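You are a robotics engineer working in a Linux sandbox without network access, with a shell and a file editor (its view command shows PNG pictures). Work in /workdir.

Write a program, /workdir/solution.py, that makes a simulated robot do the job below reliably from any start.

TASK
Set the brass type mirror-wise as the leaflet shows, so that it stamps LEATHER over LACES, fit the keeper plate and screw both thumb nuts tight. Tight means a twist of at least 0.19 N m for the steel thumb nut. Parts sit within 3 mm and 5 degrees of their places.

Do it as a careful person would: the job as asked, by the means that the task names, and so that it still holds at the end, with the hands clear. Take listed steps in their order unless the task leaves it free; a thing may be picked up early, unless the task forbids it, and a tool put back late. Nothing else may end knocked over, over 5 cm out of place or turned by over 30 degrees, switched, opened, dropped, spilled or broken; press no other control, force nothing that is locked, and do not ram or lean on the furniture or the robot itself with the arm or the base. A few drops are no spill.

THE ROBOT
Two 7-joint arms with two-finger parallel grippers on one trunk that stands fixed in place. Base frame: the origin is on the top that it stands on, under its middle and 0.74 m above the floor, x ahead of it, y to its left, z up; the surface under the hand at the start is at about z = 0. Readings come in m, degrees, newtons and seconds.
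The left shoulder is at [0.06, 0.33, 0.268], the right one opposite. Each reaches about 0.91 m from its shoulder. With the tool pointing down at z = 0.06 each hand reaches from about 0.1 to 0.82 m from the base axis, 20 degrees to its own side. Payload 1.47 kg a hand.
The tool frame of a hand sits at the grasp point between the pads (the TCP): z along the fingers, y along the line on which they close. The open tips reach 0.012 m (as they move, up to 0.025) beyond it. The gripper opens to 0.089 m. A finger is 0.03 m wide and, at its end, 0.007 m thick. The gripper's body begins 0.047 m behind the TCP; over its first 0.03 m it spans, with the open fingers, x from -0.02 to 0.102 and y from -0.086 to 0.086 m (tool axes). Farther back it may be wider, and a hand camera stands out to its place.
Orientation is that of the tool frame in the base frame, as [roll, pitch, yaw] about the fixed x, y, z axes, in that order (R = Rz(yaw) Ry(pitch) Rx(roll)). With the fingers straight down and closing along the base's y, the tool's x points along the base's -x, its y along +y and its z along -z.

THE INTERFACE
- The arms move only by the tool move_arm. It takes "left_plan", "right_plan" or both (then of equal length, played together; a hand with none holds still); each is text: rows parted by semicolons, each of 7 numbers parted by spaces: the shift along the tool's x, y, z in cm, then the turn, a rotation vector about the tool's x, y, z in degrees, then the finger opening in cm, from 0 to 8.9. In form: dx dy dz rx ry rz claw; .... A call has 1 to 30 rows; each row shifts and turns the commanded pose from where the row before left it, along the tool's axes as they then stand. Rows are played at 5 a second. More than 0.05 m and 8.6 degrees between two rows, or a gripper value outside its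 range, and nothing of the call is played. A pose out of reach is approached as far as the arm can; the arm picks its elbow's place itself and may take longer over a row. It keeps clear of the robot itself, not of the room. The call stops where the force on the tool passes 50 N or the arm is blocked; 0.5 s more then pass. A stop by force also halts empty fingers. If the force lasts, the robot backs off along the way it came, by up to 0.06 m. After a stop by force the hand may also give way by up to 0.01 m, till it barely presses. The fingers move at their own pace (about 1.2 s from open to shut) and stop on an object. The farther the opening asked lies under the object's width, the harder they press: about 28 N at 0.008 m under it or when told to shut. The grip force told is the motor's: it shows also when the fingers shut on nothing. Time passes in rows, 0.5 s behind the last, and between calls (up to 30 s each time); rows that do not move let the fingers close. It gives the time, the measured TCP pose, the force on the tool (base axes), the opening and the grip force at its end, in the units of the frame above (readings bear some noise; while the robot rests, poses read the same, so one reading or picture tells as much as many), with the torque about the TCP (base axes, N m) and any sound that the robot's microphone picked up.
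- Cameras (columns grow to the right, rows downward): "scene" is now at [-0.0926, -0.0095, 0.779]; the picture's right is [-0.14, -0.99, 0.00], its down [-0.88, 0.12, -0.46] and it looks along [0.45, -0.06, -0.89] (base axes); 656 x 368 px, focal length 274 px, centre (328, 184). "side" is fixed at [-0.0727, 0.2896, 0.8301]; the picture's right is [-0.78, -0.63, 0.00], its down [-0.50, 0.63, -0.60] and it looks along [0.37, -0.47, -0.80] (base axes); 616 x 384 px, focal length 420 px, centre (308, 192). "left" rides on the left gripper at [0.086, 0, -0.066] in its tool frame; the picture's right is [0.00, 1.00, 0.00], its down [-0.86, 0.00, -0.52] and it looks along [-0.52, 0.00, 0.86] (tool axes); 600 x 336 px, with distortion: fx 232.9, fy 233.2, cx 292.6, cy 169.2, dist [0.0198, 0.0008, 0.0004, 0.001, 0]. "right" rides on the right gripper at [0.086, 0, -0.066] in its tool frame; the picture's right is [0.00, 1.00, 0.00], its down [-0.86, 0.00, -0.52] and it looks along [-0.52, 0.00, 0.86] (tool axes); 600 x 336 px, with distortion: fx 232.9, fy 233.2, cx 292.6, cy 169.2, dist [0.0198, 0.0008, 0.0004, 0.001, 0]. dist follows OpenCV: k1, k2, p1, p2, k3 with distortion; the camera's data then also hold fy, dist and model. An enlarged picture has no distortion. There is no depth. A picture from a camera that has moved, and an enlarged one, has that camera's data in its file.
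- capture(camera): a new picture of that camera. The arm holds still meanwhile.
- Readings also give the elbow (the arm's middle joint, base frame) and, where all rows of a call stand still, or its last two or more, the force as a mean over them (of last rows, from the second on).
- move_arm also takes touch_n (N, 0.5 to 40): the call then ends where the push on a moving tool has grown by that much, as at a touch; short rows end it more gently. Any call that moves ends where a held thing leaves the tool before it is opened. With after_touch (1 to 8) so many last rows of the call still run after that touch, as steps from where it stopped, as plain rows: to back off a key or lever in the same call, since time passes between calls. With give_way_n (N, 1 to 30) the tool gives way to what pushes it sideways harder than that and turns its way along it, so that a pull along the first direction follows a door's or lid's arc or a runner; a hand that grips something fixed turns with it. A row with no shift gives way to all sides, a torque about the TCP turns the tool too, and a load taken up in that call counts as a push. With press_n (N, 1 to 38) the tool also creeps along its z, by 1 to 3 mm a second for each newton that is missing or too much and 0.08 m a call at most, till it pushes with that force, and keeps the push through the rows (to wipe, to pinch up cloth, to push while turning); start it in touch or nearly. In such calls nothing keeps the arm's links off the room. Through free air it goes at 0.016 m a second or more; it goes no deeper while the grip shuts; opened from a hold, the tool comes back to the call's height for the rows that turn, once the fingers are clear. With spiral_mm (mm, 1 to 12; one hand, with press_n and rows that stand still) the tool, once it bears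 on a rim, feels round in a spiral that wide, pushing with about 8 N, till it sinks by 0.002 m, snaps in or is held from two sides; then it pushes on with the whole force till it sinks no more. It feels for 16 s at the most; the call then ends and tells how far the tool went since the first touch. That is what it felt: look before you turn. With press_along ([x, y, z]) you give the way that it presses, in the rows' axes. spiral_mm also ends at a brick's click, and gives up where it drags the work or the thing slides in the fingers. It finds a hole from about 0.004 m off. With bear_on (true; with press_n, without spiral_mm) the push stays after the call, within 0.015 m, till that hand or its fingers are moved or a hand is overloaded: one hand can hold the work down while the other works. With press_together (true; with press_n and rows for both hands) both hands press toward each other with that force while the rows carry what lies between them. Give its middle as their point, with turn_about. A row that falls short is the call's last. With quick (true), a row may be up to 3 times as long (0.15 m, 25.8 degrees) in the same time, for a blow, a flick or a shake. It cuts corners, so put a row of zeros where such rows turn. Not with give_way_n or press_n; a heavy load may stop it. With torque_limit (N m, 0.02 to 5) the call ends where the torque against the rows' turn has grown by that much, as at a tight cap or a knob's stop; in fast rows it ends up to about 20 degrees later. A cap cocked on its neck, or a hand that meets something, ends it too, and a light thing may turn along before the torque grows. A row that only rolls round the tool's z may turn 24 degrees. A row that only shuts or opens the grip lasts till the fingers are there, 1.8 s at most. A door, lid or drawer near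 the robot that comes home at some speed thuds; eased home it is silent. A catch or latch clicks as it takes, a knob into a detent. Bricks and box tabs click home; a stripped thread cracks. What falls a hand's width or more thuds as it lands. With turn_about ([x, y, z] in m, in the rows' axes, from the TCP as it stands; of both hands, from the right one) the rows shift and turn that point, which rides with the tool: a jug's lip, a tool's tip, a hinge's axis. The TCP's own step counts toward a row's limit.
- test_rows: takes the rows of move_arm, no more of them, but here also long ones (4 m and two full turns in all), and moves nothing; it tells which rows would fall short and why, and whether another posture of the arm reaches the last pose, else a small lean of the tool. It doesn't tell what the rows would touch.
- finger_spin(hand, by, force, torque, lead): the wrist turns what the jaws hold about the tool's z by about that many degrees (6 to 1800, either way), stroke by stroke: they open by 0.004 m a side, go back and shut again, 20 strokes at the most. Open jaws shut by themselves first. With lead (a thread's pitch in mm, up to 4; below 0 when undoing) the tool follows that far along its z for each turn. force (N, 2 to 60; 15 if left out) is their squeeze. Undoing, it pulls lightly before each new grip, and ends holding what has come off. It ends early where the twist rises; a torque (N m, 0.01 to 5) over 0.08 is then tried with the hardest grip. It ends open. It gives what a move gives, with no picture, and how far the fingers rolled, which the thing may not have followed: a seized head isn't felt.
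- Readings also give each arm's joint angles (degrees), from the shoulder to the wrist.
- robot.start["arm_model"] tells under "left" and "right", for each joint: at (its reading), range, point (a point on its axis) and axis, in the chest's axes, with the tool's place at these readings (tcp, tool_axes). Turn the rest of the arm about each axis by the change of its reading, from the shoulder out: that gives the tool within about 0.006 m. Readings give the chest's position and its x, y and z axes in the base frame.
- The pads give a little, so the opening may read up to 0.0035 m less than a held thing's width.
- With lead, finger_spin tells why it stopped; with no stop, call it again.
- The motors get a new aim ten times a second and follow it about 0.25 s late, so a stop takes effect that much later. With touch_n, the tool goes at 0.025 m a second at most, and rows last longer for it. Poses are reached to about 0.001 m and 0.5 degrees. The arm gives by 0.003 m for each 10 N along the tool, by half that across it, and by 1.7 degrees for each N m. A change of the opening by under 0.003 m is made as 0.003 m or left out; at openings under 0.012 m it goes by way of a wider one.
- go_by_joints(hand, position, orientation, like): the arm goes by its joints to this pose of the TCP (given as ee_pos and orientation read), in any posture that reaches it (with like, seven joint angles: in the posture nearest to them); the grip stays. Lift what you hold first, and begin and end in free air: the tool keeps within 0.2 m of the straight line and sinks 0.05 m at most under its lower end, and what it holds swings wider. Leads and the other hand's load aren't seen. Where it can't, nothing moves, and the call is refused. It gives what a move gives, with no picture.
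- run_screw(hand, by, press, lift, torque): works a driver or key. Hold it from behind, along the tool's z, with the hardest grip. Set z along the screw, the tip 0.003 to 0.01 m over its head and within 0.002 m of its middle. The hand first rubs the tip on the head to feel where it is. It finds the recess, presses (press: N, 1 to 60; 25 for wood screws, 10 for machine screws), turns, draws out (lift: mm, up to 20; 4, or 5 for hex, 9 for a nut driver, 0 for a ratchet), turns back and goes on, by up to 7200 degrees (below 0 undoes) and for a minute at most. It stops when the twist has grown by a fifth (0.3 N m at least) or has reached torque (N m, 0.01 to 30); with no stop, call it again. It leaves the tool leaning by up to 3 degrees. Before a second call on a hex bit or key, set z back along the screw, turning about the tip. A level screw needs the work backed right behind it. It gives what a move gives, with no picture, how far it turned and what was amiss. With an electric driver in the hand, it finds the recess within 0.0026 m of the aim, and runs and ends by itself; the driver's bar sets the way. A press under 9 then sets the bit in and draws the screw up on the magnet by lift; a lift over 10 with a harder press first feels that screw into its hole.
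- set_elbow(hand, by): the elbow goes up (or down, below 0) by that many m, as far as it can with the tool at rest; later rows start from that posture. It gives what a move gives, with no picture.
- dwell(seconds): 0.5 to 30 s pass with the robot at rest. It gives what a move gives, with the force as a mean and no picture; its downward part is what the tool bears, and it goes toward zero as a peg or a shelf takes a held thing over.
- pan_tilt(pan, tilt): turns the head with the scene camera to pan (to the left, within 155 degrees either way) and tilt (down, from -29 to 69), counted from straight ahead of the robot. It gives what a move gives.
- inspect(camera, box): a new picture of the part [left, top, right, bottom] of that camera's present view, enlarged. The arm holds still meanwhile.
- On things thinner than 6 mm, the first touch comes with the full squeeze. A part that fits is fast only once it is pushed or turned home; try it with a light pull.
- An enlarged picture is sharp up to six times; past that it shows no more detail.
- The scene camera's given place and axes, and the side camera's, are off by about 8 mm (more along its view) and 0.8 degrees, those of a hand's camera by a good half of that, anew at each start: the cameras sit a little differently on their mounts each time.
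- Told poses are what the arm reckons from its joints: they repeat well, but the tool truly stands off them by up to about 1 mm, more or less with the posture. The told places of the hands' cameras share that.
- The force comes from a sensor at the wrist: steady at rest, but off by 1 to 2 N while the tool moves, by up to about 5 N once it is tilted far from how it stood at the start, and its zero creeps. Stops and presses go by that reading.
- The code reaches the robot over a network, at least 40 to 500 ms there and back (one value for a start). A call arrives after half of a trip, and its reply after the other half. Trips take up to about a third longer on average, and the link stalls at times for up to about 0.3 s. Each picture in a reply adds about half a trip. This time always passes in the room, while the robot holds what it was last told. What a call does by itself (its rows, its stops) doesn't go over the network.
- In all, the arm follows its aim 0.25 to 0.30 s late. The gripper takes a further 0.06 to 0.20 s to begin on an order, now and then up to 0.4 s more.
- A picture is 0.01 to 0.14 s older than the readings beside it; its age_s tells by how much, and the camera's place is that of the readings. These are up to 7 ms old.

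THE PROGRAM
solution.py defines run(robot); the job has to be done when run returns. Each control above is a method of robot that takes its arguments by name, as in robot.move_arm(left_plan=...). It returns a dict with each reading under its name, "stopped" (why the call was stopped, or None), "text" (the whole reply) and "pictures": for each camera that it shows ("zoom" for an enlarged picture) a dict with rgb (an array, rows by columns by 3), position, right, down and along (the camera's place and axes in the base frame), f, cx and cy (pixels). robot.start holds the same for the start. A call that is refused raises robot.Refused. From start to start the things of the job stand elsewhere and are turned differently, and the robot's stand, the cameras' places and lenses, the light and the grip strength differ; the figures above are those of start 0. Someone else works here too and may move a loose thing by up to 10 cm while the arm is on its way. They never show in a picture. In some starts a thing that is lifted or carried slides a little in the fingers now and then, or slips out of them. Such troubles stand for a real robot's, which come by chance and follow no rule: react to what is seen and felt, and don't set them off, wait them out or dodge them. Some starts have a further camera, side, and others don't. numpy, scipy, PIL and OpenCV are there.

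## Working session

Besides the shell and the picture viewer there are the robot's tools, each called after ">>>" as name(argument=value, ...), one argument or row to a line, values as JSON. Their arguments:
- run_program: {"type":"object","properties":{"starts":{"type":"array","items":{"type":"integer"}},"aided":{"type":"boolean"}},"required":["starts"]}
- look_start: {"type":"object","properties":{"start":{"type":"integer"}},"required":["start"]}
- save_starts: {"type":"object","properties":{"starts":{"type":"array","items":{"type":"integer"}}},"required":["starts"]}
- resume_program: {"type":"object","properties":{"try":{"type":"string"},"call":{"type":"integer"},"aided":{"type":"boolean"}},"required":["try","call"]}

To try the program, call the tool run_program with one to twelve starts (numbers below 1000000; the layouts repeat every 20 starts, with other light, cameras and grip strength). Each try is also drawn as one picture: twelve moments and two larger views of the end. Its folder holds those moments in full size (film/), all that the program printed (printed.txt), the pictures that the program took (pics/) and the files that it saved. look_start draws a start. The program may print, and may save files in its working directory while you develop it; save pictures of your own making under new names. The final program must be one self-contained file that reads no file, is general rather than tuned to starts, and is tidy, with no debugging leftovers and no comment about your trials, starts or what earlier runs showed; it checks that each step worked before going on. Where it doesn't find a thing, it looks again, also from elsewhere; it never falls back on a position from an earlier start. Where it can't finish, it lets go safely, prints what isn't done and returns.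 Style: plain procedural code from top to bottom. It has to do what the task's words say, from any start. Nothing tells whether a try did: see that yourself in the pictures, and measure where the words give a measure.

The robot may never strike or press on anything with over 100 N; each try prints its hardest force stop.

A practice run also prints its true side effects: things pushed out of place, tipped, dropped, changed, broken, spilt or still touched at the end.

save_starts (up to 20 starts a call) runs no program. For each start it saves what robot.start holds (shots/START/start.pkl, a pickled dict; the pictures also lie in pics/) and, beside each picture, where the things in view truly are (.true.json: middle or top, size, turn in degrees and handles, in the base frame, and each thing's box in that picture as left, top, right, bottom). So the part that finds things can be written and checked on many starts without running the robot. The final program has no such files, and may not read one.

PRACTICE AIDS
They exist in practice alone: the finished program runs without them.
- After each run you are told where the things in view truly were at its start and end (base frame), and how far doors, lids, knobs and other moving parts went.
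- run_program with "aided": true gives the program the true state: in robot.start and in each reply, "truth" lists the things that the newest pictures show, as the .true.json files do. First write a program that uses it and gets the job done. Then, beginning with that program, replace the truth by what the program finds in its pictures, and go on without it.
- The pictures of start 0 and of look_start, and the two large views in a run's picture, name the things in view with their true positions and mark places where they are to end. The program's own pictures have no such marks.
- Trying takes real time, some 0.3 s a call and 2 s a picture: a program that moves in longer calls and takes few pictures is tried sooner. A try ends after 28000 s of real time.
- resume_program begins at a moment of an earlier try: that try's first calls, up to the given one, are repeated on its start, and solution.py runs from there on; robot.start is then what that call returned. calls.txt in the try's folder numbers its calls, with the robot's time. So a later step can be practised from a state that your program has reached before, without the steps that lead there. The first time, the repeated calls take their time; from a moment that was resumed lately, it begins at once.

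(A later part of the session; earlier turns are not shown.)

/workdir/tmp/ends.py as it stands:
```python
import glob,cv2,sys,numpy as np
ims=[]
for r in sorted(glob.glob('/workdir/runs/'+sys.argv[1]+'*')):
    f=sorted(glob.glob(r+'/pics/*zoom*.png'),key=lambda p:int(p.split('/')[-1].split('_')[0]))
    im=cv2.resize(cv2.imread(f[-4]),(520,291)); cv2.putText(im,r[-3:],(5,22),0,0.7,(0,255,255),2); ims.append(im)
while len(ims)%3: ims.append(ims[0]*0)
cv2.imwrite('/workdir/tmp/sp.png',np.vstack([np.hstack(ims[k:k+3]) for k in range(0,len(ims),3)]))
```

View /workdir/tmp/sp.png

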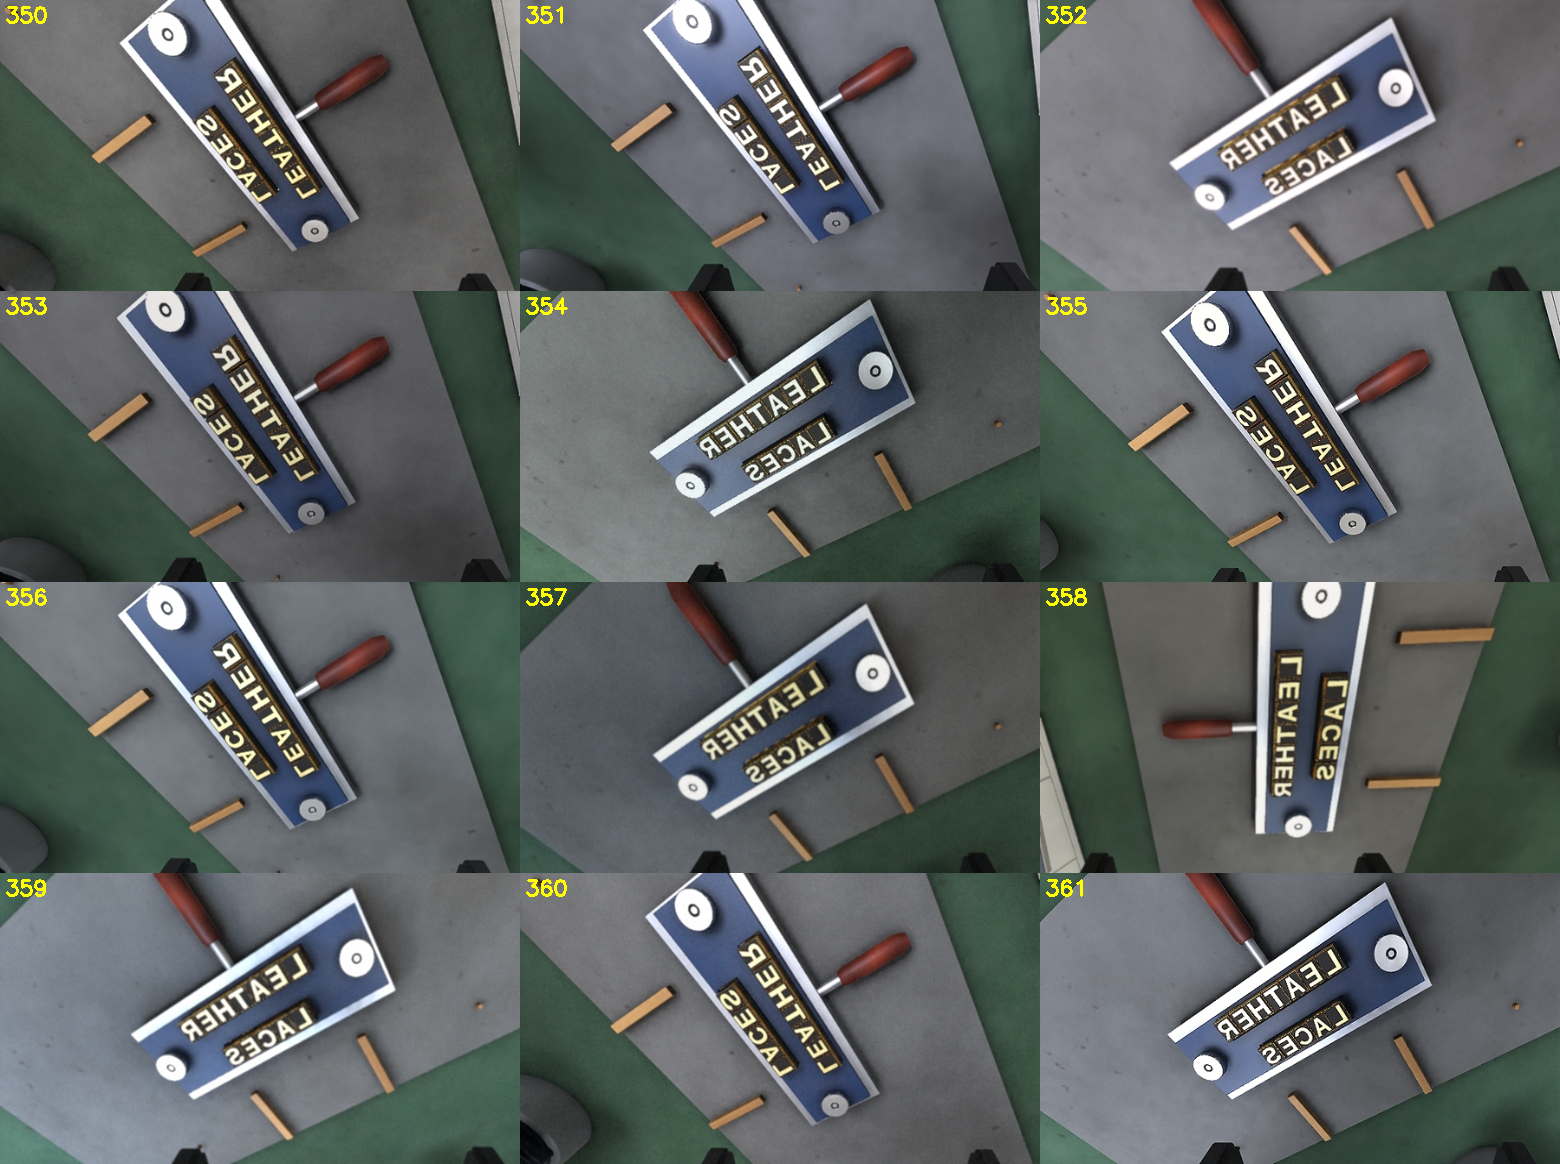

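>>> run_program(
  starts=[362,363,364,365,366,367,368,369,371,374,377,378],
)

```text
start 362: the program ran to its end; ended at 1876 s after 1062 calls; force stops 0; side effects: none; picture: runs/045_start362/film.png
truly, at the start (base frame, m): type holder middle [0.339, -0.035, 0.029], turned -90.0 degrees; letter l block middle [0.471, -0.207, 0.008], turned 95.0 degrees; letter e block middle [0.46, 0.036, 0.012], turned -55.0 degrees; letter a block middle [0.298, -0.244, 0.026], turned -117.0 degrees; letter t block middle [0.294, 0.132, 0.026], turned -173.0 degrees; letter h block middle [0.335, -0.181, 0.026], turned -166.0 degrees; letter e block middle [0.46, 0.165, 0.012], turned -34.0 degrees; letter r block middle [0.463, -0.143, 0.012], turned -93.0 degrees; letter l block middle [0.289, 0.213, 0.026], turned 135.0 degrees; letter a block middle [0.34, -0.25, 0.026], turned -90.0 degrees; letter c block middle [0.457, -0.103, 0.012], turned 173.0 degrees; letter e block middle [0.243, -0.361, 0.008], turned 57.0 degrees; letter s block middle [0.481, -0.028, 0.011], turned 86.0 degrees; blue keeper plate middle [0.2, -0.035, 0.024], turned -90.0 degrees; steel thumb nut middle [0.238, 0.173, 0.019], turned 24.0 degrees; steel thumb nut middle [0.283, -0.201, 0.019], turned 13.0 degrees
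truly, at the end (base frame, m): type holder middle [0.338, -0.035, 0.029], turned -90.0 degrees; letter l block middle [0.282, -0.067, 0.034], turned -90.0 degrees; letter e block middle [0.316, -0.068, 0.034], turned -90.0 degrees; letter a block middle [0.316, -0.052, 0.034], turned -90.0 degrees; letter t block middle [0.316, -0.036, 0.034], turned -90.0 degrees; letter h block middle [0.316, -0.02, 0.034], turned -90.0 degrees; letter e block middle [0.317, -0.004, 0.034], turned -90.0 degrees; letter r block middle [0.317, 0.014, 0.034], turned -90.0 degrees; letter l block middle [0.316, -0.084, 0.034], turned -90.0 degrees; letter a block middle [0.282, -0.051, 0.034], turned -90.0 degrees; letter c block middle [0.282, -0.035, 0.034], turned -90.0 degrees; letter e block middle [0.282, -0.019, 0.034], turned -90.0 degrees; letter s block middle [0.283, -0.003, 0.034], turned -90.0 degrees; blue keeper plate middle [0.299, -0.034, 0.032], turned -90.0 degrees; steel thumb nut middle [0.3, 0.053, 0.039], turned 25.0 degrees; steel thumb nut middle [0.299, -0.123, 0.039], turned -27.0 degrees
The type is set, the keeper plate is on and both thumb nuts are tight.

start 363: the program ran to its end; ended at 2220 s after 1276 calls; force stops 0; side effects: none; picture: runs/045_start363/film.png
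truly, at the start (base frame, m): type holder middle [0.389, 0.015, 0.029], turned -90.0 degrees; letter l block middle [0.514, 0.062, 0.012], turned -164.0 degrees; letter e block middle [0.526, 0.164, 0.011], turned -108.0 degrees; letter a block middle [0.406, -0.234, 0.026], turned -90.0 degrees; letter t block middle [0.292, 0.171, 0.026], turned -113.0 degrees; letter h block middle [0.52, -0.017, 0.008], turned 131.0 degrees; letter e block middle [0.39, 0.23, 0.026], turned -90.0 degrees; letter r block middle [0.49, -0.073, 0.026], turned -173.0 degrees; letter l block middle [0.325, 0.328, 0.012], turned -117.0 degrees; letter a block middle [0.363, -0.165, 0.026], turned 14.0 degrees; letter c block middle [0.512, 0.207, 0.012], turned 57.0 degrees; letter e block middle [0.45, -0.245, 0.026], turned 107.0 degrees; letter s block middle [0.409, 0.149, 0.026], turned 163.0 degrees; blue keeper plate middle [0.25, 0.015, 0.024], turned -90.0 degrees; steel thumb nut middle [0.372, 0.323, 0.012], turned -58.0 degrees; steel thumb nut middle [0.313, -0.153, 0.019], turned 128.0 degrees
truly, at the end (base frame, m): type holder middle [0.388, 0.015, 0.029], turned -90.0 degrees; letter l block middle [0.366, -0.034, 0.034], turned -90.0 degrees; letter e block middle [0.332, 0.03, 0.034], turned -90.0 degrees; letter a block middle [0.332, -0.002, 0.034], turned -90.0 degrees; letter t block middle [0.366, 0.014, 0.034], turned -90.0 degrees; letter h block middle [0.366, 0.03, 0.034], turned -90.0 degrees; letter e block middle [0.366, -0.018, 0.034], turned -90.0 degrees; letter r block middle [0.366, 0.062, 0.034], turned -90.0 degrees; letter l block middle [0.332, -0.018, 0.034], turned -90.0 degrees; letter a block middle [0.366, -0.002, 0.034], turned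 -90.0 degrees; letter c block middle [0.332, 0.014, 0.034], turned -90.0 degrees; letter e block middle [0.366, 0.046, 0.034], turned -90.0 degrees; letter s block middle [0.332, 0.046, 0.034], turned -90.0 degrees; blue keeper plate middle [0.349, 0.015, 0.032], turned -90.0 degrees; steel thumb nut middle [0.349, 0.102, 0.039], turned -86.0 degrees; steel thumb nut middle [0.349, -0.074, 0.039], turned 141.0 degrees
The type is set, the keeper plate is on and both thumb nuts are tight.

start 364: the program ran to its end; ended at 2125 s after 1086 calls; force stops 0; side effects: none; picture: runs/045_start364/film.png
truly, at the start (base frame, m): type holder middle [0.389, 0.065, 0.029], turned -90.0 degrees; letter l block middle [0.39, -0.095, 0.026], turned -90.0 degrees; letter e block middle [0.442, 0.258, 0.026], turned -112.0 degrees; letter a block middle [0.489, -0.212, 0.026], turned -110.0 degrees; letter t block middle [0.316, 0.281, 0.026], turned -85.0 degrees; letter h block middle [0.514, 0.051, 0.008], turned -16.0 degrees; letter e block middle [0.433, 0.213, 0.026], turned 102.0 degrees; letter r block middle [0.45, -0.15, 0.026], turned -90.0 degrees; letter l block middle [0.292, 0.387, 0.008], turned 98.0 degrees; letter a block middle [0.511, -0.033, 0.012], turned 122.0 degrees; letter c block middle [0.492, 0.264, 0.026], turned -15.0 degrees; letter e block middle [0.307, -0.213, 0.026], turned 50.0 degrees; letter s block middle [0.536, 0.196, 0.011], turned -103.0 degrees; blue keeper plate middle [0.25, 0.065, 0.024], turned -90.0 degrees; steel thumb nut middle [0.26, 0.3, 0.019], turned 157.0 degrees; steel thumb nut middle [0.219, -0.1, 0.019], turned -57.0 degrees
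truly, at the end (base frame, m): type holder middle [0.388, 0.064, 0.029], turned -91.0 degrees; letter l block middle [0.366, 0.016, 0.034], turned -90.0 degrees; letter e block middle [0.367, 0.096, 0.034], turned -90.0 degrees; letter a block middle [0.332, 0.048, 0.034], turned -91.0 degrees; letter t block middle [0.367, 0.064, 0.034], turned -91.0 degrees; letter h block middle [0.367, 0.08, 0.034], turned -90.0 degrees; letter e block middle [0.366, 0.032, 0.034], turned -91.0 degrees; letter r block middle [0.367, 0.113, 0.034], turned -90.0 degrees; letter l block middle [0.332, 0.032, 0.034], turned -91.0 degrees; letter a block middle [0.366, 0.048, 0.034], turned -91.0 degrees; letter c block middle [0.333, 0.064, 0.034], turned -91.0 degrees; letter e block middle [0.332, 0.08, 0.034], turned -90.0 degrees; letter s block middle [0.333, 0.097, 0.034], turned -90.0 degrees; blue keeper plate middle [0.349, 0.065, 0.032], turned -90.0 degrees; steel thumb nut middle [0.35, 0.153, 0.039], turned -165.0 degrees; steel thumb nut middle [0.348, -0.023, 0.039], turned 176.0 degrees
The type is set, the keeper plate is on and both thumb nuts are tight.

start 365: the program ran to its end; ended at 2174 s after 1126 calls; force stops 0; side effects: none; picture: runs/045_start365/film.png
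truly, at the start (base frame, m): type holder middle [0.389, 0.015, 0.029], turned -90.0 degrees; letter l block middle [0.415, -0.154, 0.026], turned -69.0 degrees; letter e block middle [0.415, 0.225, 0.026], turned 57.0 degrees; letter a block middle [0.234, -0.133, 0.026], turned 90.0 degrees; letter t block middle [0.258, 0.226, 0.026], turned -124.0 degrees; letter h block middle [0.529, 0.132, 0.011], turned 99.0 degrees; letter e block middle [0.494, 0.041, 0.026], turned -21.0 degrees; letter r block middle [0.432, -0.116, 0.026], turned -102.0 degrees; letter l block middle [0.305, 0.296, 0.026], turned -126.0 degrees; letter a block middle [0.509, -0.201, 0.012], turned -102.0 degrees; letter c block middle [0.491, -0.021, 0.026], turned -173.0 degrees; letter e block middle [0.362, -0.246, 0.026], turned 89.0 degrees; letter s block middle [0.512, 0.182, 0.012], turned -42.0 degrees; blue keeper plate middle [0.25, 0.015, 0.024], turned -90.0 degrees; steel thumb nut middle [0.357, 0.276, 0.019], turned 116.0 degrees; steel thumb nut middle [0.433, -0.282, 0.019], turned -114.0 degrees
truly, at the end (base frame, m): type holder middle [0.39, 0.014, 0.029], turned -90.0 degrees; letter l block middle [0.368, -0.034, 0.034], turned -90.0 degrees; letter e block middle [0.367, 0.046, 0.034], turned -90.0 degrees; letter a block middle [0.367, -0.002, 0.034], turned -90.0 degrees; letter t block middle [0.367, 0.014, 0.034], turned -90.0 degrees; letter h block middle [0.367, 0.03, 0.034], turned -90.0 degrees; letter e block middle [0.368, -0.018, 0.034], turned -90.0 degrees; letter r block middle [0.367, 0.062, 0.034], turned -90.0 degrees; letter l block middle [0.334, -0.018, 0.034], turned -90.0 degrees; letter a block middle [0.334, -0.002, 0.034],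 turned -90.0 degrees; letter c block middle [0.333, 0.014, 0.034], turned -90.0 degrees; letter e block middle [0.333, 0.03, 0.034], turned -90.0 degrees; letter s block middle [0.333, 0.046, 0.034], turned -90.0 degrees; blue keeper plate middle [0.35, 0.015, 0.032], turned -90.0 degrees; steel thumb nut middle [0.351, 0.102, 0.039], turned 130.0 degrees; steel thumb nut middle [0.351, -0.074, 0.039], turned -93.0 degrees
A block has slipped out of the right hand.
A nut has slipped out of the right hand.
The type is set, the keeper plate is on and both thumb nuts are tight.

start 366: the program ran to its end; ended at 2963 s after 1513 calls; force stops 0; side effects: none; picture: runs/045_start366/film.png
truly, at the start (base frame, m): type holder middle [0.339, 0.065, 0.029], turned -90.0 degrees; letter l block middle [0.476, -0.021, 0.011], turned -89.0 degrees; letter e block middle [0.473, 0.1, 0.008], turned -127.0 degrees; letter a block middle [0.326, -0.221, 0.026], turned 169.0 degrees; letter t block middle [0.227, 0.331, 0.026], turned -118.0 degrees; letter h block middle [0.49, 0.077, 0.008], turned 91.0 degrees; letter e block middle [0.471, 0.227, 0.008], turned 151.0 degrees; letter r block middle [0.36, -0.105, 0.026], turned 123.0 degrees; letter l block middle [0.319, 0.322, 0.026], turned 140.0 degrees; letter a block middle [0.432, -0.09, 0.026], turned -20.0 degrees; letter c block middle [0.342, 0.253, 0.026], turned 22.0 degrees; letter e block middle [0.376, -0.195, 0.026], turned -25.0 degrees; letter s block middle [0.46, 0.18, 0.012], turned 103.0 degrees; blue keeper plate middle [0.2, 0.065, 0.024], turned -90.0 degrees; steel thumb nut middle [0.227, 0.233, 0.019], turned 102.0 degrees; steel thumb nut middle [0.215, -0.067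, 0.019], turned 63.0 degrees
truly, at the end (base frame, m): type holder middle [0.339, 0.065, 0.029], turned -90.0 degrees; letter l block middle [0.282, 0.032, 0.034], turned -90.0 degrees; letter e block middle [0.317, 0.097, 0.034], turned -90.0 degrees; letter a block middle [0.283, 0.049, 0.034], turned -90.0 degrees; letter t block middle [0.317, 0.065, 0.034], turned -90.0 degrees; letter h block middle [0.317, 0.081, 0.034], turned -90.0 degrees; letter e block middle [0.283, 0.081, 0.034], turned -90.0 degrees; letter r block middle [0.317, 0.113, 0.034], turned -90.0 degrees; letter l block middle [0.316, 0.017, 0.034], turned -90.0 degrees; letter a block middle [0.317, 0.049, 0.034], turned -90.0 degrees; letter c block middle [0.283, 0.065, 0.034], turned -90.0 degrees; letter e block middle [0.317, 0.033, 0.034], turned -90.0 degrees; letter s block middle [0.283, 0.097, 0.034], turned -91.0 degrees; blue keeper plate middle [0.3, 0.065, 0.032], turned -90.0 degrees; steel thumb nut middle [0.3, 0.153, 0.039], turned 139.0 degrees; steel thumb nut middle [0.299, -0.023, 0.039], turned 64.0 degrees
A block has slipped out of the left hand.
A block has slipped out of the left hand.
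A block has slipped out of the left hand.
The type is set, the keeper plate is on and both thumb nuts are tight.

start 367: the program ran to its end; ended at 2445 s after 1476 calls; force stops 0; side effects: none; picture: runs/045_start367/film.png
truly, at the start (base frame, m): type holder middle [0.339, 0.065, 0.029], turned -90.0 degrees; letter l block middle [0.476, -0.134, 0.011], turned 64.0 degrees; letter e block middle [0.44, 0.166, 0.026], turned -170.0 degrees; letter a block middle [0.387, -0.219, 0.026], turned -112.0 degrees; letter t block middle [0.246, 0.231, 0.026], turned -180.0 degrees; letter h block middle [0.467, 0.051, 0.011], turned -90.0 degrees; letter e block middle [0.383, 0.242, 0.026], turned 65.0 degrees; letter r block middle [0.478, -0.089, 0.008], turned 157.0 degrees; letter l block middle [0.21, 0.278, 0.026], turned 121.0 degrees; letter a block middle [0.398, -0.138, 0.026], turned 89.0 degrees; letter c block middle [0.318, 0.197, 0.026], turned 150.0 degrees; letter e block middle [0.172, -0.103, 0.026], turned -116.0 degrees; letter s block middle [0.47, 0.264, 0.008], turned 146.0 degrees; blue keeper plate middle [0.2, 0.065, 0.024], turned -90.0 degrees; steel thumb nut middle [0.266, 0.39, 0.005], turned 21.0 degrees; steel thumb nut middle [0.294, -0.189, 0.019], turned -9.0 degrees
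truly, at the end (base frame, m): type holder middle [0.339, 0.064, 0.029], turned -90.0 degrees; letter l block middle [0.283, 0.031, 0.034], turned -90.0 degrees; letter e block middle [0.317, 0.031, 0.034], turned -90.0 degrees; letter a block middle [0.283, 0.047, 0.034], turned -90.0 degrees; letter t block middle [0.317, 0.063, 0.034], turned -90.0 degrees; letter h block middle [0.317, 0.079, 0.034], turned -90.0 degrees; letter e block middle [0.317, 0.095, 0.034], turned -91.0 degrees; letter r block middle [0.317, 0.112, 0.034], turned -90.0 degrees; letter l block middle [0.317, 0.015, 0.034], turned -90.0 degrees; letter a block middle [0.317, 0.047, 0.034], turned -90.0 degrees; letter c block middle [0.283, 0.063, 0.034], turned -90.0 degrees; letter e block middle [0.283, 0.079, 0.034], turned -90.0 degrees; letter s block middle [0.283, 0.096, 0.034], turned -90.0 degrees; blue keeper plate middle [0.3, 0.063, 0.032], turned -90.0 degrees; steel thumb nut middle [0.299, 0.152, 0.039], turned -79.0 degrees; steel thumb nut middle [0.3, -0.024, 0.039], turned -27.0 degrees
The type is set, the keeper plate is on and both thumb nuts are tight.

start 368: the program ran to its end; ended at 1446 s after 806 calls; force stops 0; side effects: none; picture: runs/045_start368/film.png
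truly, at the start (base frame, m): type holder middle [0.389, 0.015, 0.029], turned -90.0 degrees; letter l block middle [0.494, -0.111, 0.026], turned -127.0 degrees; letter e block middle [0.508, 0.131, 0.012], turned -78.0 degrees; letter a block middle [0.349, -0.182, 0.026], turned -73.0 degrees; letter t block middle [0.3, 0.176, 0.026], turned -164.0 degrees; letter h block middle [0.426, -0.156, 0.026], turned -47.0 degrees; letter e block middle [0.39, 0.23, 0.026], turned -90.0 degrees; letter r block middle [0.464, -0.159, 0.026], turned 18.0 degrees; letter l block middle [0.347, 0.259, 0.026], turned -50.0 degrees; letter a block middle [0.39, -0.2, 0.026], turned -90.0 degrees; letter c block middle [0.409, 0.151, 0.026], turned 88.0 degrees; letter e block middle [0.454, -0.275, 0.026], turned -45.0 degrees; letter s block middle [0.512, 0.093, 0.012], turned 80.0 degrees; blue keeper plate middle [0.25, 0.015, 0.024], turned -90.0 degrees; steel thumb nut middle [0.302, 0.277, 0.019], turned 88.0 degrees; steel thumb nut middle [0.305, -0.227, 0.019], turned 17.0 degrees
truly, at the end (base frame, m): type holder middle [0.388, 0.015, 0.029], turned -90.0 degrees; letter l block middle [0.366, -0.034, 0.034], turned -90.0 degrees; letter e block middle [0.366, -0.018, 0.034], turned -90.0 degrees; letter a block middle [0.366, -0.002, 0.034], turned -90.0 degrees; letter t block middle [0.366, 0.014, 0.034], turned -90.0 degrees; letter h block middle [0.366, 0.03, 0.034], turned -90.0 degrees; letter e block middle [0.366, 0.046, 0.034], turned -90.0 degrees; letter r block middle [0.366, 0.063, 0.034], turned -90.0 degrees; letter l block middle [0.332, -0.017, 0.034], turned -90.0 degrees; letter a block middle [0.332, -0.001, 0.034], turned -90.0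 degrees; letter c block middle [0.332, 0.015, 0.034], turned -90.0 degrees; letter e block middle [0.332, 0.031, 0.034], turned -90.0 degrees; letter s block middle [0.332, 0.048, 0.034], turned -90.0 degrees; blue keeper plate middle [0.348, 0.016, 0.032], turned -90.0 degrees; steel thumb nut middle [0.349, 0.103, 0.039], turned 87.0 degrees; steel thumb nut middle [0.348, -0.073, 0.039], turned -56.0 degrees
The type is set, the keeper plate is on and both thumb nuts are tight.

start 369: the program ran to its end; ended at 1995 s after 1074 calls; force stops 0; side effects: none; picture: runs/045_start369/film.png
truly, at the start (base frame, m): type holder middle [0.389, 0.015, 0.029], turned -90.0 degrees; letter l block middle [0.485, -0.161, 0.026], turned -19.0 degrees; letter e block middle [0.508, 0.195, 0.012], turned 32.0 degrees; letter a block middle [0.33, -0.157, 0.026], turned -76.0 degrees; letter t block middle [0.355, 0.343, 0.008], turned 131.0 degrees; letter h block middle [0.392, -0.143, 0.026], turned 140.0 degrees; letter e block middle [0.449, 0.215, 0.026], turned -50.0 degrees; letter r block middle [0.45, -0.2, 0.026], turned -90.0 degrees; letter l block middle [0.275, 0.22, 0.026], turned 79.0 degrees; letter a block middle [0.474, -0.116, 0.026], turned 34.0 degrees; letter c block middle [0.361, 0.16, 0.026], turned 86.0 degrees; letter e block middle [0.385, -0.271, 0.026], turned -170.0 degrees; letter s block middle [0.398, 0.201, 0.026], turned 9.0 degrees; blue keeper plate middle [0.25, 0.015, 0.024], turned -90.0 degrees; steel thumb nut middle [0.267, 0.27, 0.019], turned 31.0 degrees; steel thumb nut middle [0.317, -0.312, 0.005], turned -67.0 degrees
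truly, at the end (base frame, m): type holder middle [0.388, 0.015, 0.029], turned -90.0 degrees; letter l block middle [0.333, -0.018, 0.034], turned -90.0 degrees; letter e block middle [0.367, 0.046, 0.034], turned -90.0 degrees; letter a block middle [0.366, -0.002, 0.034], turned -90.0 degrees; letter t block middle [0.367, 0.014, 0.034], turned -90.0 degrees; letter h block middle [0.367, 0.03, 0.034], turned -90.0 degrees; letter e block middle [0.367, -0.018, 0.034], turned -90.0 degrees; letter r block middle [0.367, 0.062, 0.034], turned -90.0 degrees; letter l block middle [0.367, -0.034, 0.034], turned -90.0 degrees; letter a block middle [0.332, -0.002, 0.034], turned -90.0 degrees; letter c block middle [0.333, 0.014, 0.034], turned -90.0 degrees; letter e block middle [0.333, 0.03, 0.034], turned -90.0 degrees; letter s block middle [0.332, 0.047, 0.034], turned -90.0 degrees; blue keeper plate middle [0.349, 0.014, 0.032], turned -90.0 degrees; steel thumb nut middle [0.35, 0.103, 0.039], turned 46.0 degrees; steel thumb nut middle [0.349, -0.073, 0.039], turned -137.0 degrees
The type is set, the keeper plate is on and both thumb nuts are tight.

start 371: the program ran to its end; ended at 1976 s after 1005 calls; force stops 0; side effects: none; picture: runs/045_start371/film.png
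truly, at the start (base frame, m): type holder middle [0.389, 0.015, 0.029], turned -90.0 degrees; letter l block middle [0.521, -0.197, 0.011], turned -105.0 degrees; letter e block middle [0.428, 0.186, 0.026], turned 98.0 degrees; letter a block middle [0.28, -0.14, 0.026], turned -121.0 degrees; letter t block middle [0.309, 0.261, 0.026], turned 19.0 degrees; letter h block middle [0.526, 0.188, 0.011], turned -70.0 degrees; letter e block middle [0.411, 0.233, 0.026], turned -98.0 degrees; letter r block middle [0.488, 0.005, 0.026], turned 177.0 degrees; letter l block middle [0.309, 0.3, 0.026], turned 65.0 degrees; letter a block middle [0.47, -0.114, 0.026], turned 71.0 degrees; letter c block middle [0.511, 0.123, 0.012], turned 80.0 degrees; letter e block middle [0.349, -0.237, 0.026], turned 26.0 degrees; letter s block middle [0.469, -0.154, 0.026], turned -143.0 degrees; blue keeper plate middle [0.25, 0.015, 0.024], turned -90.0 degrees; steel thumb nut middle [0.267, 0.244, 0.019], turned 27.0 degrees; steel thumb nut middle [0.315, -0.282, 0.019], turned 93.0 degrees
truly, at the end (base frame, m): type holder middle [0.389, 0.014, 0.029], turned -90.0 degrees; letter l block middle [0.333, -0.018, 0.034], turned -90.0 degrees; letter e block middle [0.367, -0.017, 0.034], turned -91.0 degrees; letter a block middle [0.367, -0.001, 0.034], turned -91.0 degrees; letter t block middle [0.367, 0.015, 0.034], turned -91.0 degrees; letter h block middle [0.367, 0.031, 0.034], turned -91.0 degrees; letter e block middle [0.367, 0.047, 0.034], turned -91.0 degrees; letter r block middle [0.367, 0.063, 0.034], turned -90.0 degrees; letter l block middle [0.366, -0.033, 0.034], turned -91.0 degrees; letter a block middle [0.333, -0.002, 0.034], turned -90.0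 degrees; letter c block middle [0.333, 0.014, 0.034], turned -90.0 degrees; letter e block middle [0.333, 0.03, 0.034], turned -90.0 degrees; letter s block middle [0.333, 0.047, 0.034], turned -90.0 degrees; blue keeper plate middle [0.35, 0.015, 0.032], turned -90.0 degrees; steel thumb nut middle [0.351, 0.103, 0.039], turned 24.0 degrees; steel thumb nut middle [0.349, -0.073, 0.039], turned 19.0 degrees
The type is set, the keeper plate is on and both thumb nuts are tight.

start 374: the program ran to its end; ended at 2474 s after 1210 calls; force stops 0; side effects: none; picture: runs/045_start374/film.png
truly, at the start (base frame, m): type holder middle [0.339, 0.065, 0.029], turned -90.0 degrees; letter l block middle [0.476, -0.012, 0.011], turned -110.0 degrees; letter e block middle [0.394, 0.223, 0.026], turned -113.0 degrees; letter a block middle [0.285, -0.185, 0.026], turned 56.0 degrees; letter t block middle [0.246, 0.236, 0.026], turned -30.0 degrees; letter h block middle [0.404, -0.071, 0.026], turned 77.0 degrees; letter e block middle [0.458, 0.142, 0.012], turned 15.0 degrees; letter r block middle [0.476, -0.113, 0.011], turned 102.0 degrees; letter l block middle [0.25, 0.392, 0.008], turned -88.0 degrees; letter a block middle [0.357, -0.081, 0.026], turned -141.0 degrees; letter c block middle [0.467, 0.263, 0.008], turned -37.0 degrees; letter e block middle [0.221, -0.081, 0.026], turned -24.0 degrees; letter s block middle [0.444, 0.192, 0.026], turned -6.0 degrees; blue keeper plate middle [0.2, 0.065, 0.024], turned -90.0 degrees; steel thumb nut middle [0.242, 0.284, 0.019], turned -179.0 degrees; steel thumb nut middle [0.331, -0.193, 0.019], turned -131.0 degrees
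truly, at the end (base frame, m): type holder middle [0.338, 0.065, 0.029], turned -90.0 degrees; letter l block middle [0.316, 0.016, 0.034], turned -90.0 degrees; letter e block middle [0.282, 0.081, 0.034], turned -90.0 degrees; letter a block middle [0.282, 0.049, 0.034], turned -90.0 degrees; letter t block middle [0.316, 0.064, 0.034], turned -90.0 degrees; letter h block middle [0.316, 0.08, 0.034], turned -90.0 degrees; letter e block middle [0.316, 0.096, 0.034], turned -90.0 degrees; letter r block middle [0.316, 0.112, 0.034], turned -90.0 degrees; letter l block middle [0.281, 0.033, 0.034], turned -90.0 degrees; letter a block middle [0.316, 0.048, 0.034], turned -90.0 degrees; letter c block middle [0.282, 0.065, 0.034], turned -90.0 degrees; letter e block middle [0.316, 0.032, 0.034], turned -90.0 degrees; letter s block middle [0.282, 0.098, 0.034], turned -90.0 degrees; blue keeper plate middle [0.298, 0.064, 0.032], turned -91.0 degrees; steel thumb nut middle [0.299, 0.153, 0.039], turned 127.0 degrees; steel thumb nut middle [0.298, -0.023, 0.039], turned -142.0 degrees
The type is set, the keeper plate is on and both thumb nuts are tight.

start 377: the program ran to its end; ended at 18718 s after 10921 calls; force stops 0; side effects: none; picture: runs/045_start377/film.png
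truly, at the start (base frame, m): type holder middle [0.339, 0.05, 0.029], turned -89.0 degrees; letter l block middle [0.331, -0.081, 0.026], turned 49.0 degrees; letter e block middle [0.425, 0.264, 0.026], turned 57.0 degrees; letter a block middle [0.289, -0.221, 0.026], turned 4.0 degrees; letter t block middle [0.279, 0.314, 0.026], turned -92.0 degrees; letter h block middle [0.463, -0.139, 0.008], turned -4.0 degrees; letter e block middle [0.375, 0.265, 0.026], turned -96.0 degrees; letter r block middle [0.402, -0.117, 0.026], turned 127.0 degrees; letter l block middle [0.221, 0.242, 0.026], turned -107.0 degrees; letter a block middle [0.473, 0.048, 0.008], turned 38.0 degrees; letter c block middle [0.472, 0.093, 0.011], turned 103.0 degrees; letter e block middle [0.139, -0.128, 0.008], turned 0.0 degrees; letter s block middle [0.32, 0.23, 0.026], turned -132.0 degrees; blue keeper plate middle [0.2, 0.049, 0.024], turned -89.0 degrees; steel thumb nut middle [0.227, 0.322, 0.019], turned -94.0 degrees; steel thumb nut middle [0.381, -0.238, 0.019], turned -136.0 degrees
truly, at the end (base frame, m): type holder middle [0.337, 0.051, 0.029], turned -91.0 degrees; letter l block middle [0.315, 0.003, 0.034], turned -91.0 degrees; letter e block middle [0.315, 0.083, 0.034], turned -91.0 degrees; letter a block middle [0.315, 0.035, 0.034], turned -91.0 degrees; letter t block middle [0.315, 0.051, 0.034], turned -91.0 degrees; letter h block middle [0.315, 0.067, 0.034], turned -91.0 degrees; letter e block middle [0.315, 0.019, 0.034], turned -91.0 degrees; letter r block middle [0.316, 0.099, 0.034], turned -91.0 degrees; letter l block middle [0.281, 0.019, 0.034], turned -91.0 degrees; letter a block middle [0.281, 0.035, 0.034], turned -91.0 degrees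; letter c block middle [0.281, 0.051, 0.034], turned -91.0 degrees; letter e block middle [0.281, 0.067, 0.034], turned -91.0 degrees; letter s block middle [0.282, 0.083, 0.034], turned -91.0 degrees; blue keeper plate middle [0.299, 0.052, 0.032], turned -91.0 degrees; steel thumb nut middle [0.299, 0.139, 0.039], turned 142.0 degrees; steel thumb nut middle [0.297, -0.036, 0.039], turned -145.0 degrees
The type is set, the keeper plate is on and both thumb nuts are tight.

start 378: the program ran to its end; ended at 2352 s after 1433 calls; force stops 0; side effects: none; picture: runs/045_start378/film.png
truly, at the start (base frame, m): type holder middle [0.328, 0.003, 0.029], turned -88.0 degrees; letter l block middle [0.371, -0.166, 0.026], turned 89.0 degrees; letter e block middle [0.429, 0.0, 0.026], turned 8.0 degrees; letter a block middle [0.128, -0.142, 0.011], turned 133.0 degrees; letter t block middle [0.296, 0.301, 0.026], turned -93.0 degrees; letter h block middle [0.475, 0.15, 0.008], turned 59.0 degrees; letter e block middle [0.321, 0.218, 0.026], turned -88.0 degrees; letter r block middle [0.471, -0.108, 0.011], turned 76.0 degrees; letter l block middle [0.246, 0.253, 0.026], turned -33.0 degrees; letter a block middle [0.441, -0.196, 0.026], turned -55.0 degrees; letter c block middle [0.461, 0.129, 0.011], turned -85.0 degrees; letter e block middle [0.373, -0.262, 0.026], turned -23.0 degrees; letter s block middle [0.329, 0.163, 0.026], turned 113.0 degrees; blue keeper plate middle [0.19, -0.002, 0.024], turned -88.0 degrees; steel thumb nut middle [0.267, 0.177, 0.019], turned 7.0 degrees; steel thumb nut middle [0.277, -0.293, 0.019], turned -63.0 degrees
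truly, at the end (base frame, m): type holder middle [0.328, 0.003, 0.029], turned -88.0 degrees; letter l block middle [0.273, -0.031, 0.034], turned -88.0 degrees; letter e block middle [0.307, -0.031, 0.034], turned -88.0 degrees; letter a block middle [0.273, -0.015, 0.034], turned -88.0 degrees; letter t block middle [0.306, 0.001, 0.034], turned -88.0 degrees; letter h block middle [0.306, 0.018, 0.034], turned -88.0 degrees; letter e block middle [0.305, 0.034, 0.034], turned -88.0 degrees; letter r block middle [0.305, 0.05, 0.034], turned -88.0 degrees; letter l block middle [0.307, -0.047, 0.034], turned -88.0 degrees; letter a block middle [0.307, -0.015, 0.034], turned -88.0 degrees; letter c block middle [0.272, 0.001, 0.034], turned -88.0 degrees; letter e block middle [0.272, 0.017, 0.034], turned -88.0 degrees; letter s block middle [0.271, 0.033, 0.034], turned -88.0 degrees; blue keeper plate middle [0.289, 0.001, 0.032], turned -88.0 degrees; steel thumb nut middle [0.286, 0.089, 0.039], turned 1.0 degrees; steel thumb nut middle [0.292, -0.087, 0.039], turned -57.0 degrees
A block has slipped out of the right hand.
A block has slipped out of the right hand.
A block has slipped out of the left hand.
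The type is set, the keeper plate is on and both thumb nuts are tight.
```

```bash
cd /workdir; cmp solution.py tmp/solution_ctx10a.py && echo same; cat runs/045_start377/printed.txt; awk '{print $4}' runs/045_start377/calls.txt | sort | uniq -c; grep -n finger_spin runs/045_start377/calls.txt | sed -n '1p;$p'; grep finger_spin runs/045_start377/calls.txt | awk '{printf "%s ",$2}'; timeout 20 python3 tmp/ends.py 045
```

```text
same
The type is set, the keeper plate is on and both thumb nuts are tight.
      1 capture
     16 finger_spin
   5089 go_by_joints
   2372 inspect
   3441 move_arm
      1 pan_tilt
10784:10784 18188.2 s finger_spin
10898:10898 18687.9 s finger_spin
18188.2 18211.4 18241.3 18271.1 18301.0 18331.9 18354.8 18368.6 18504.3 18534.8 18565.2 18595.6 18625.9 18656.3 18673.7 18687.9 
```

View /workdir/tmp/sp.png

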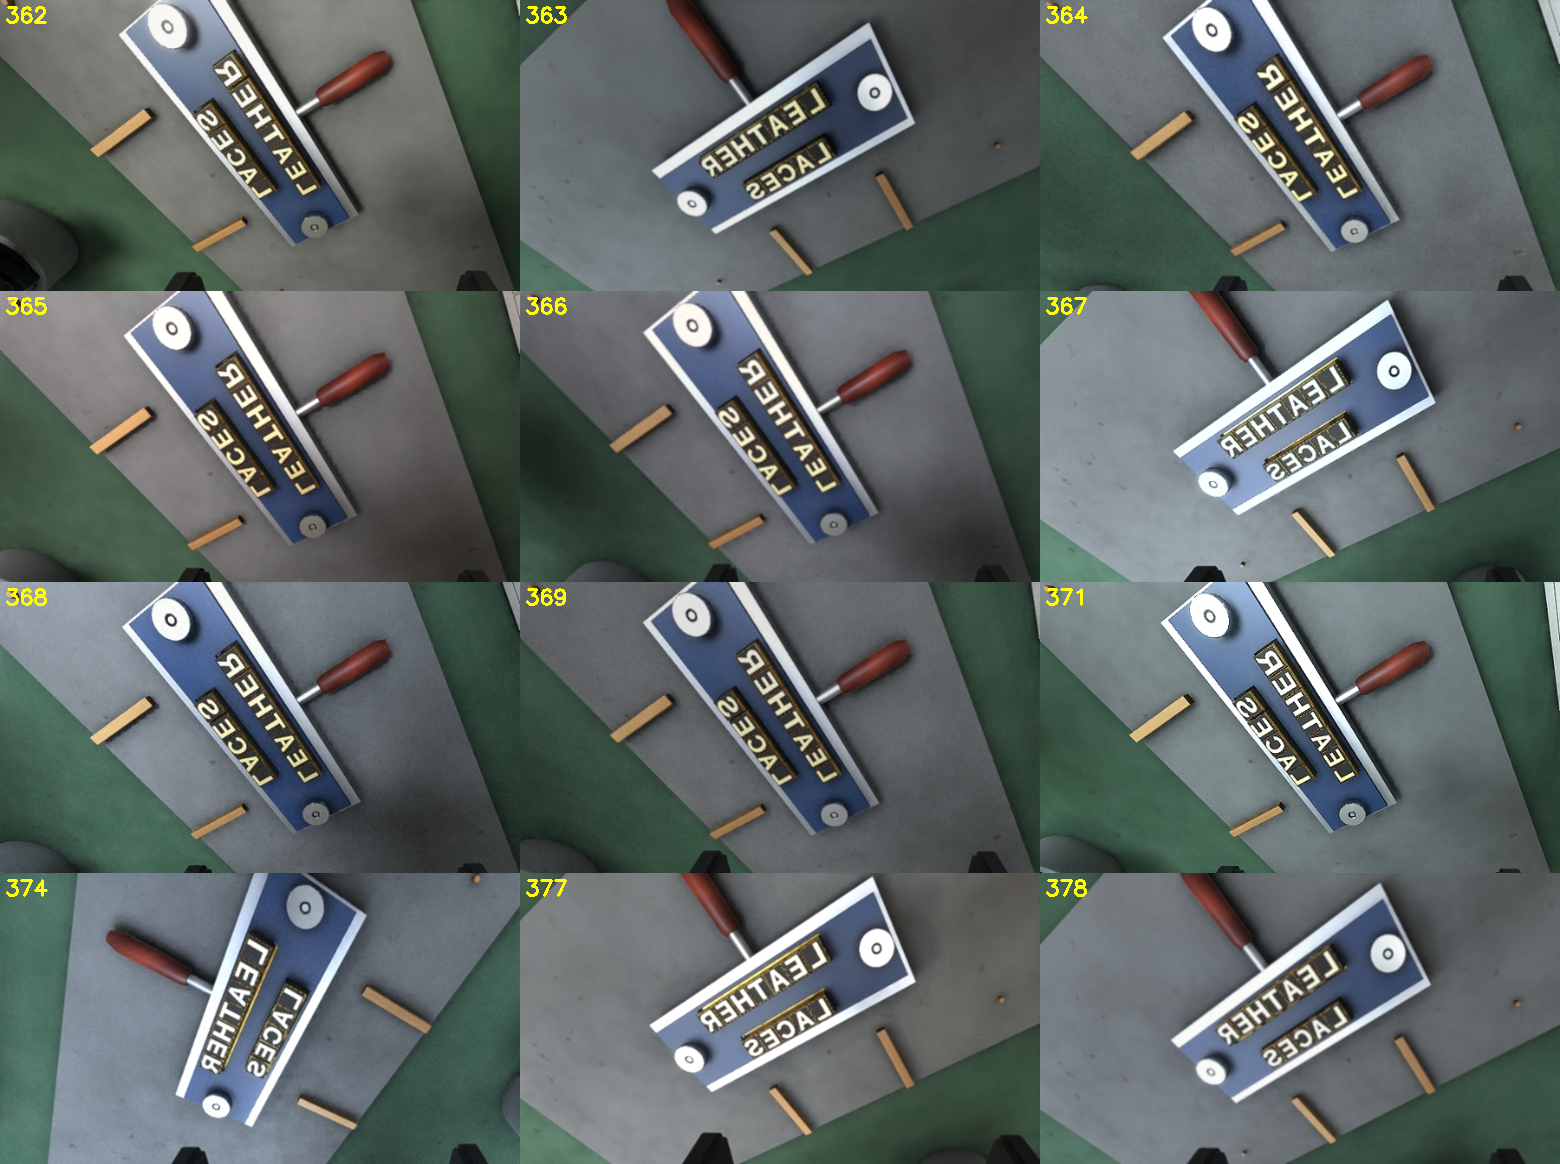

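View /workdir/runs/045_start377/film.png

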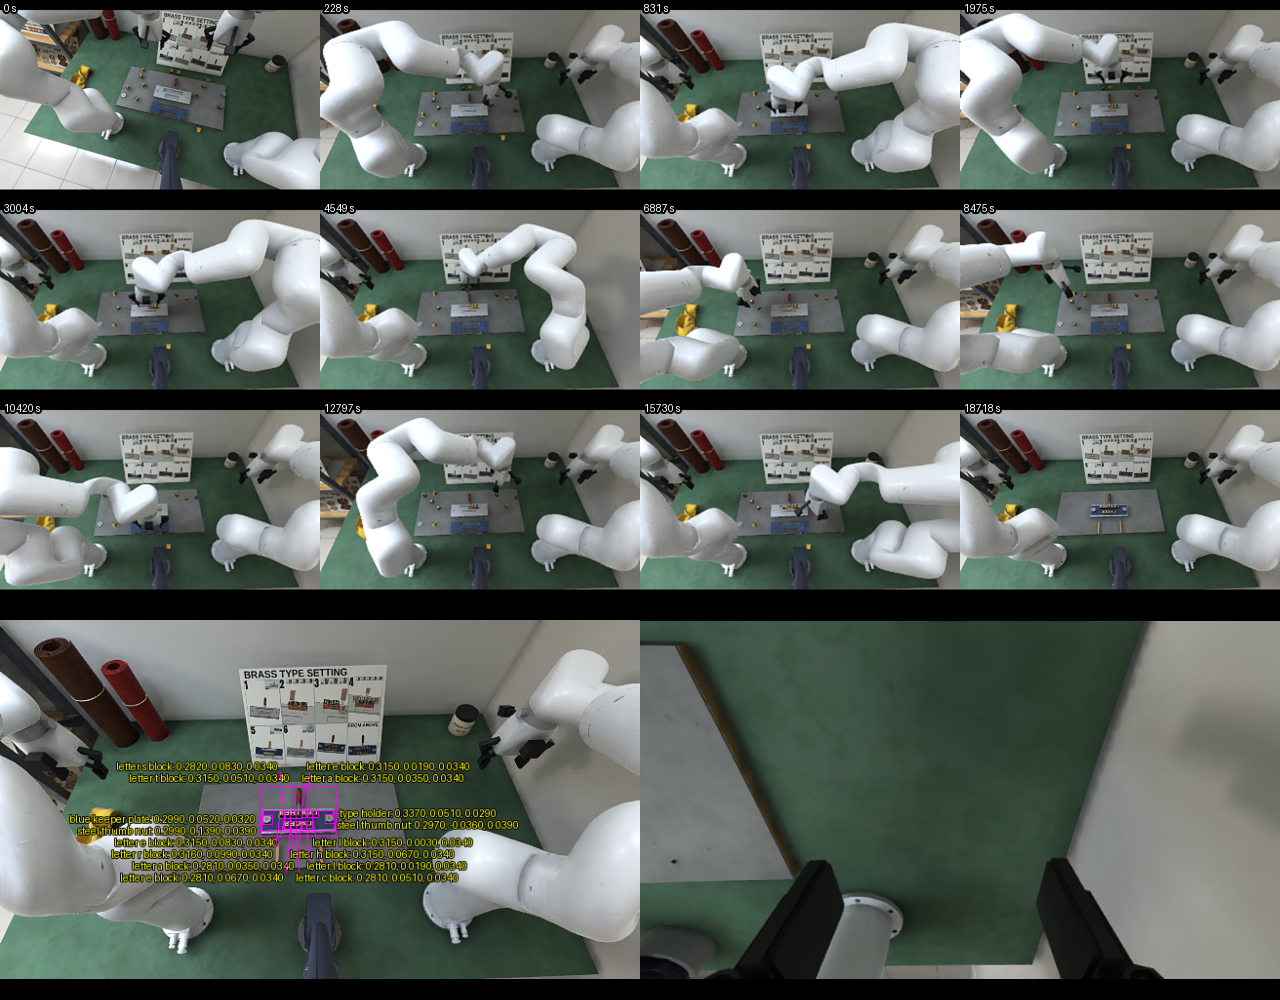

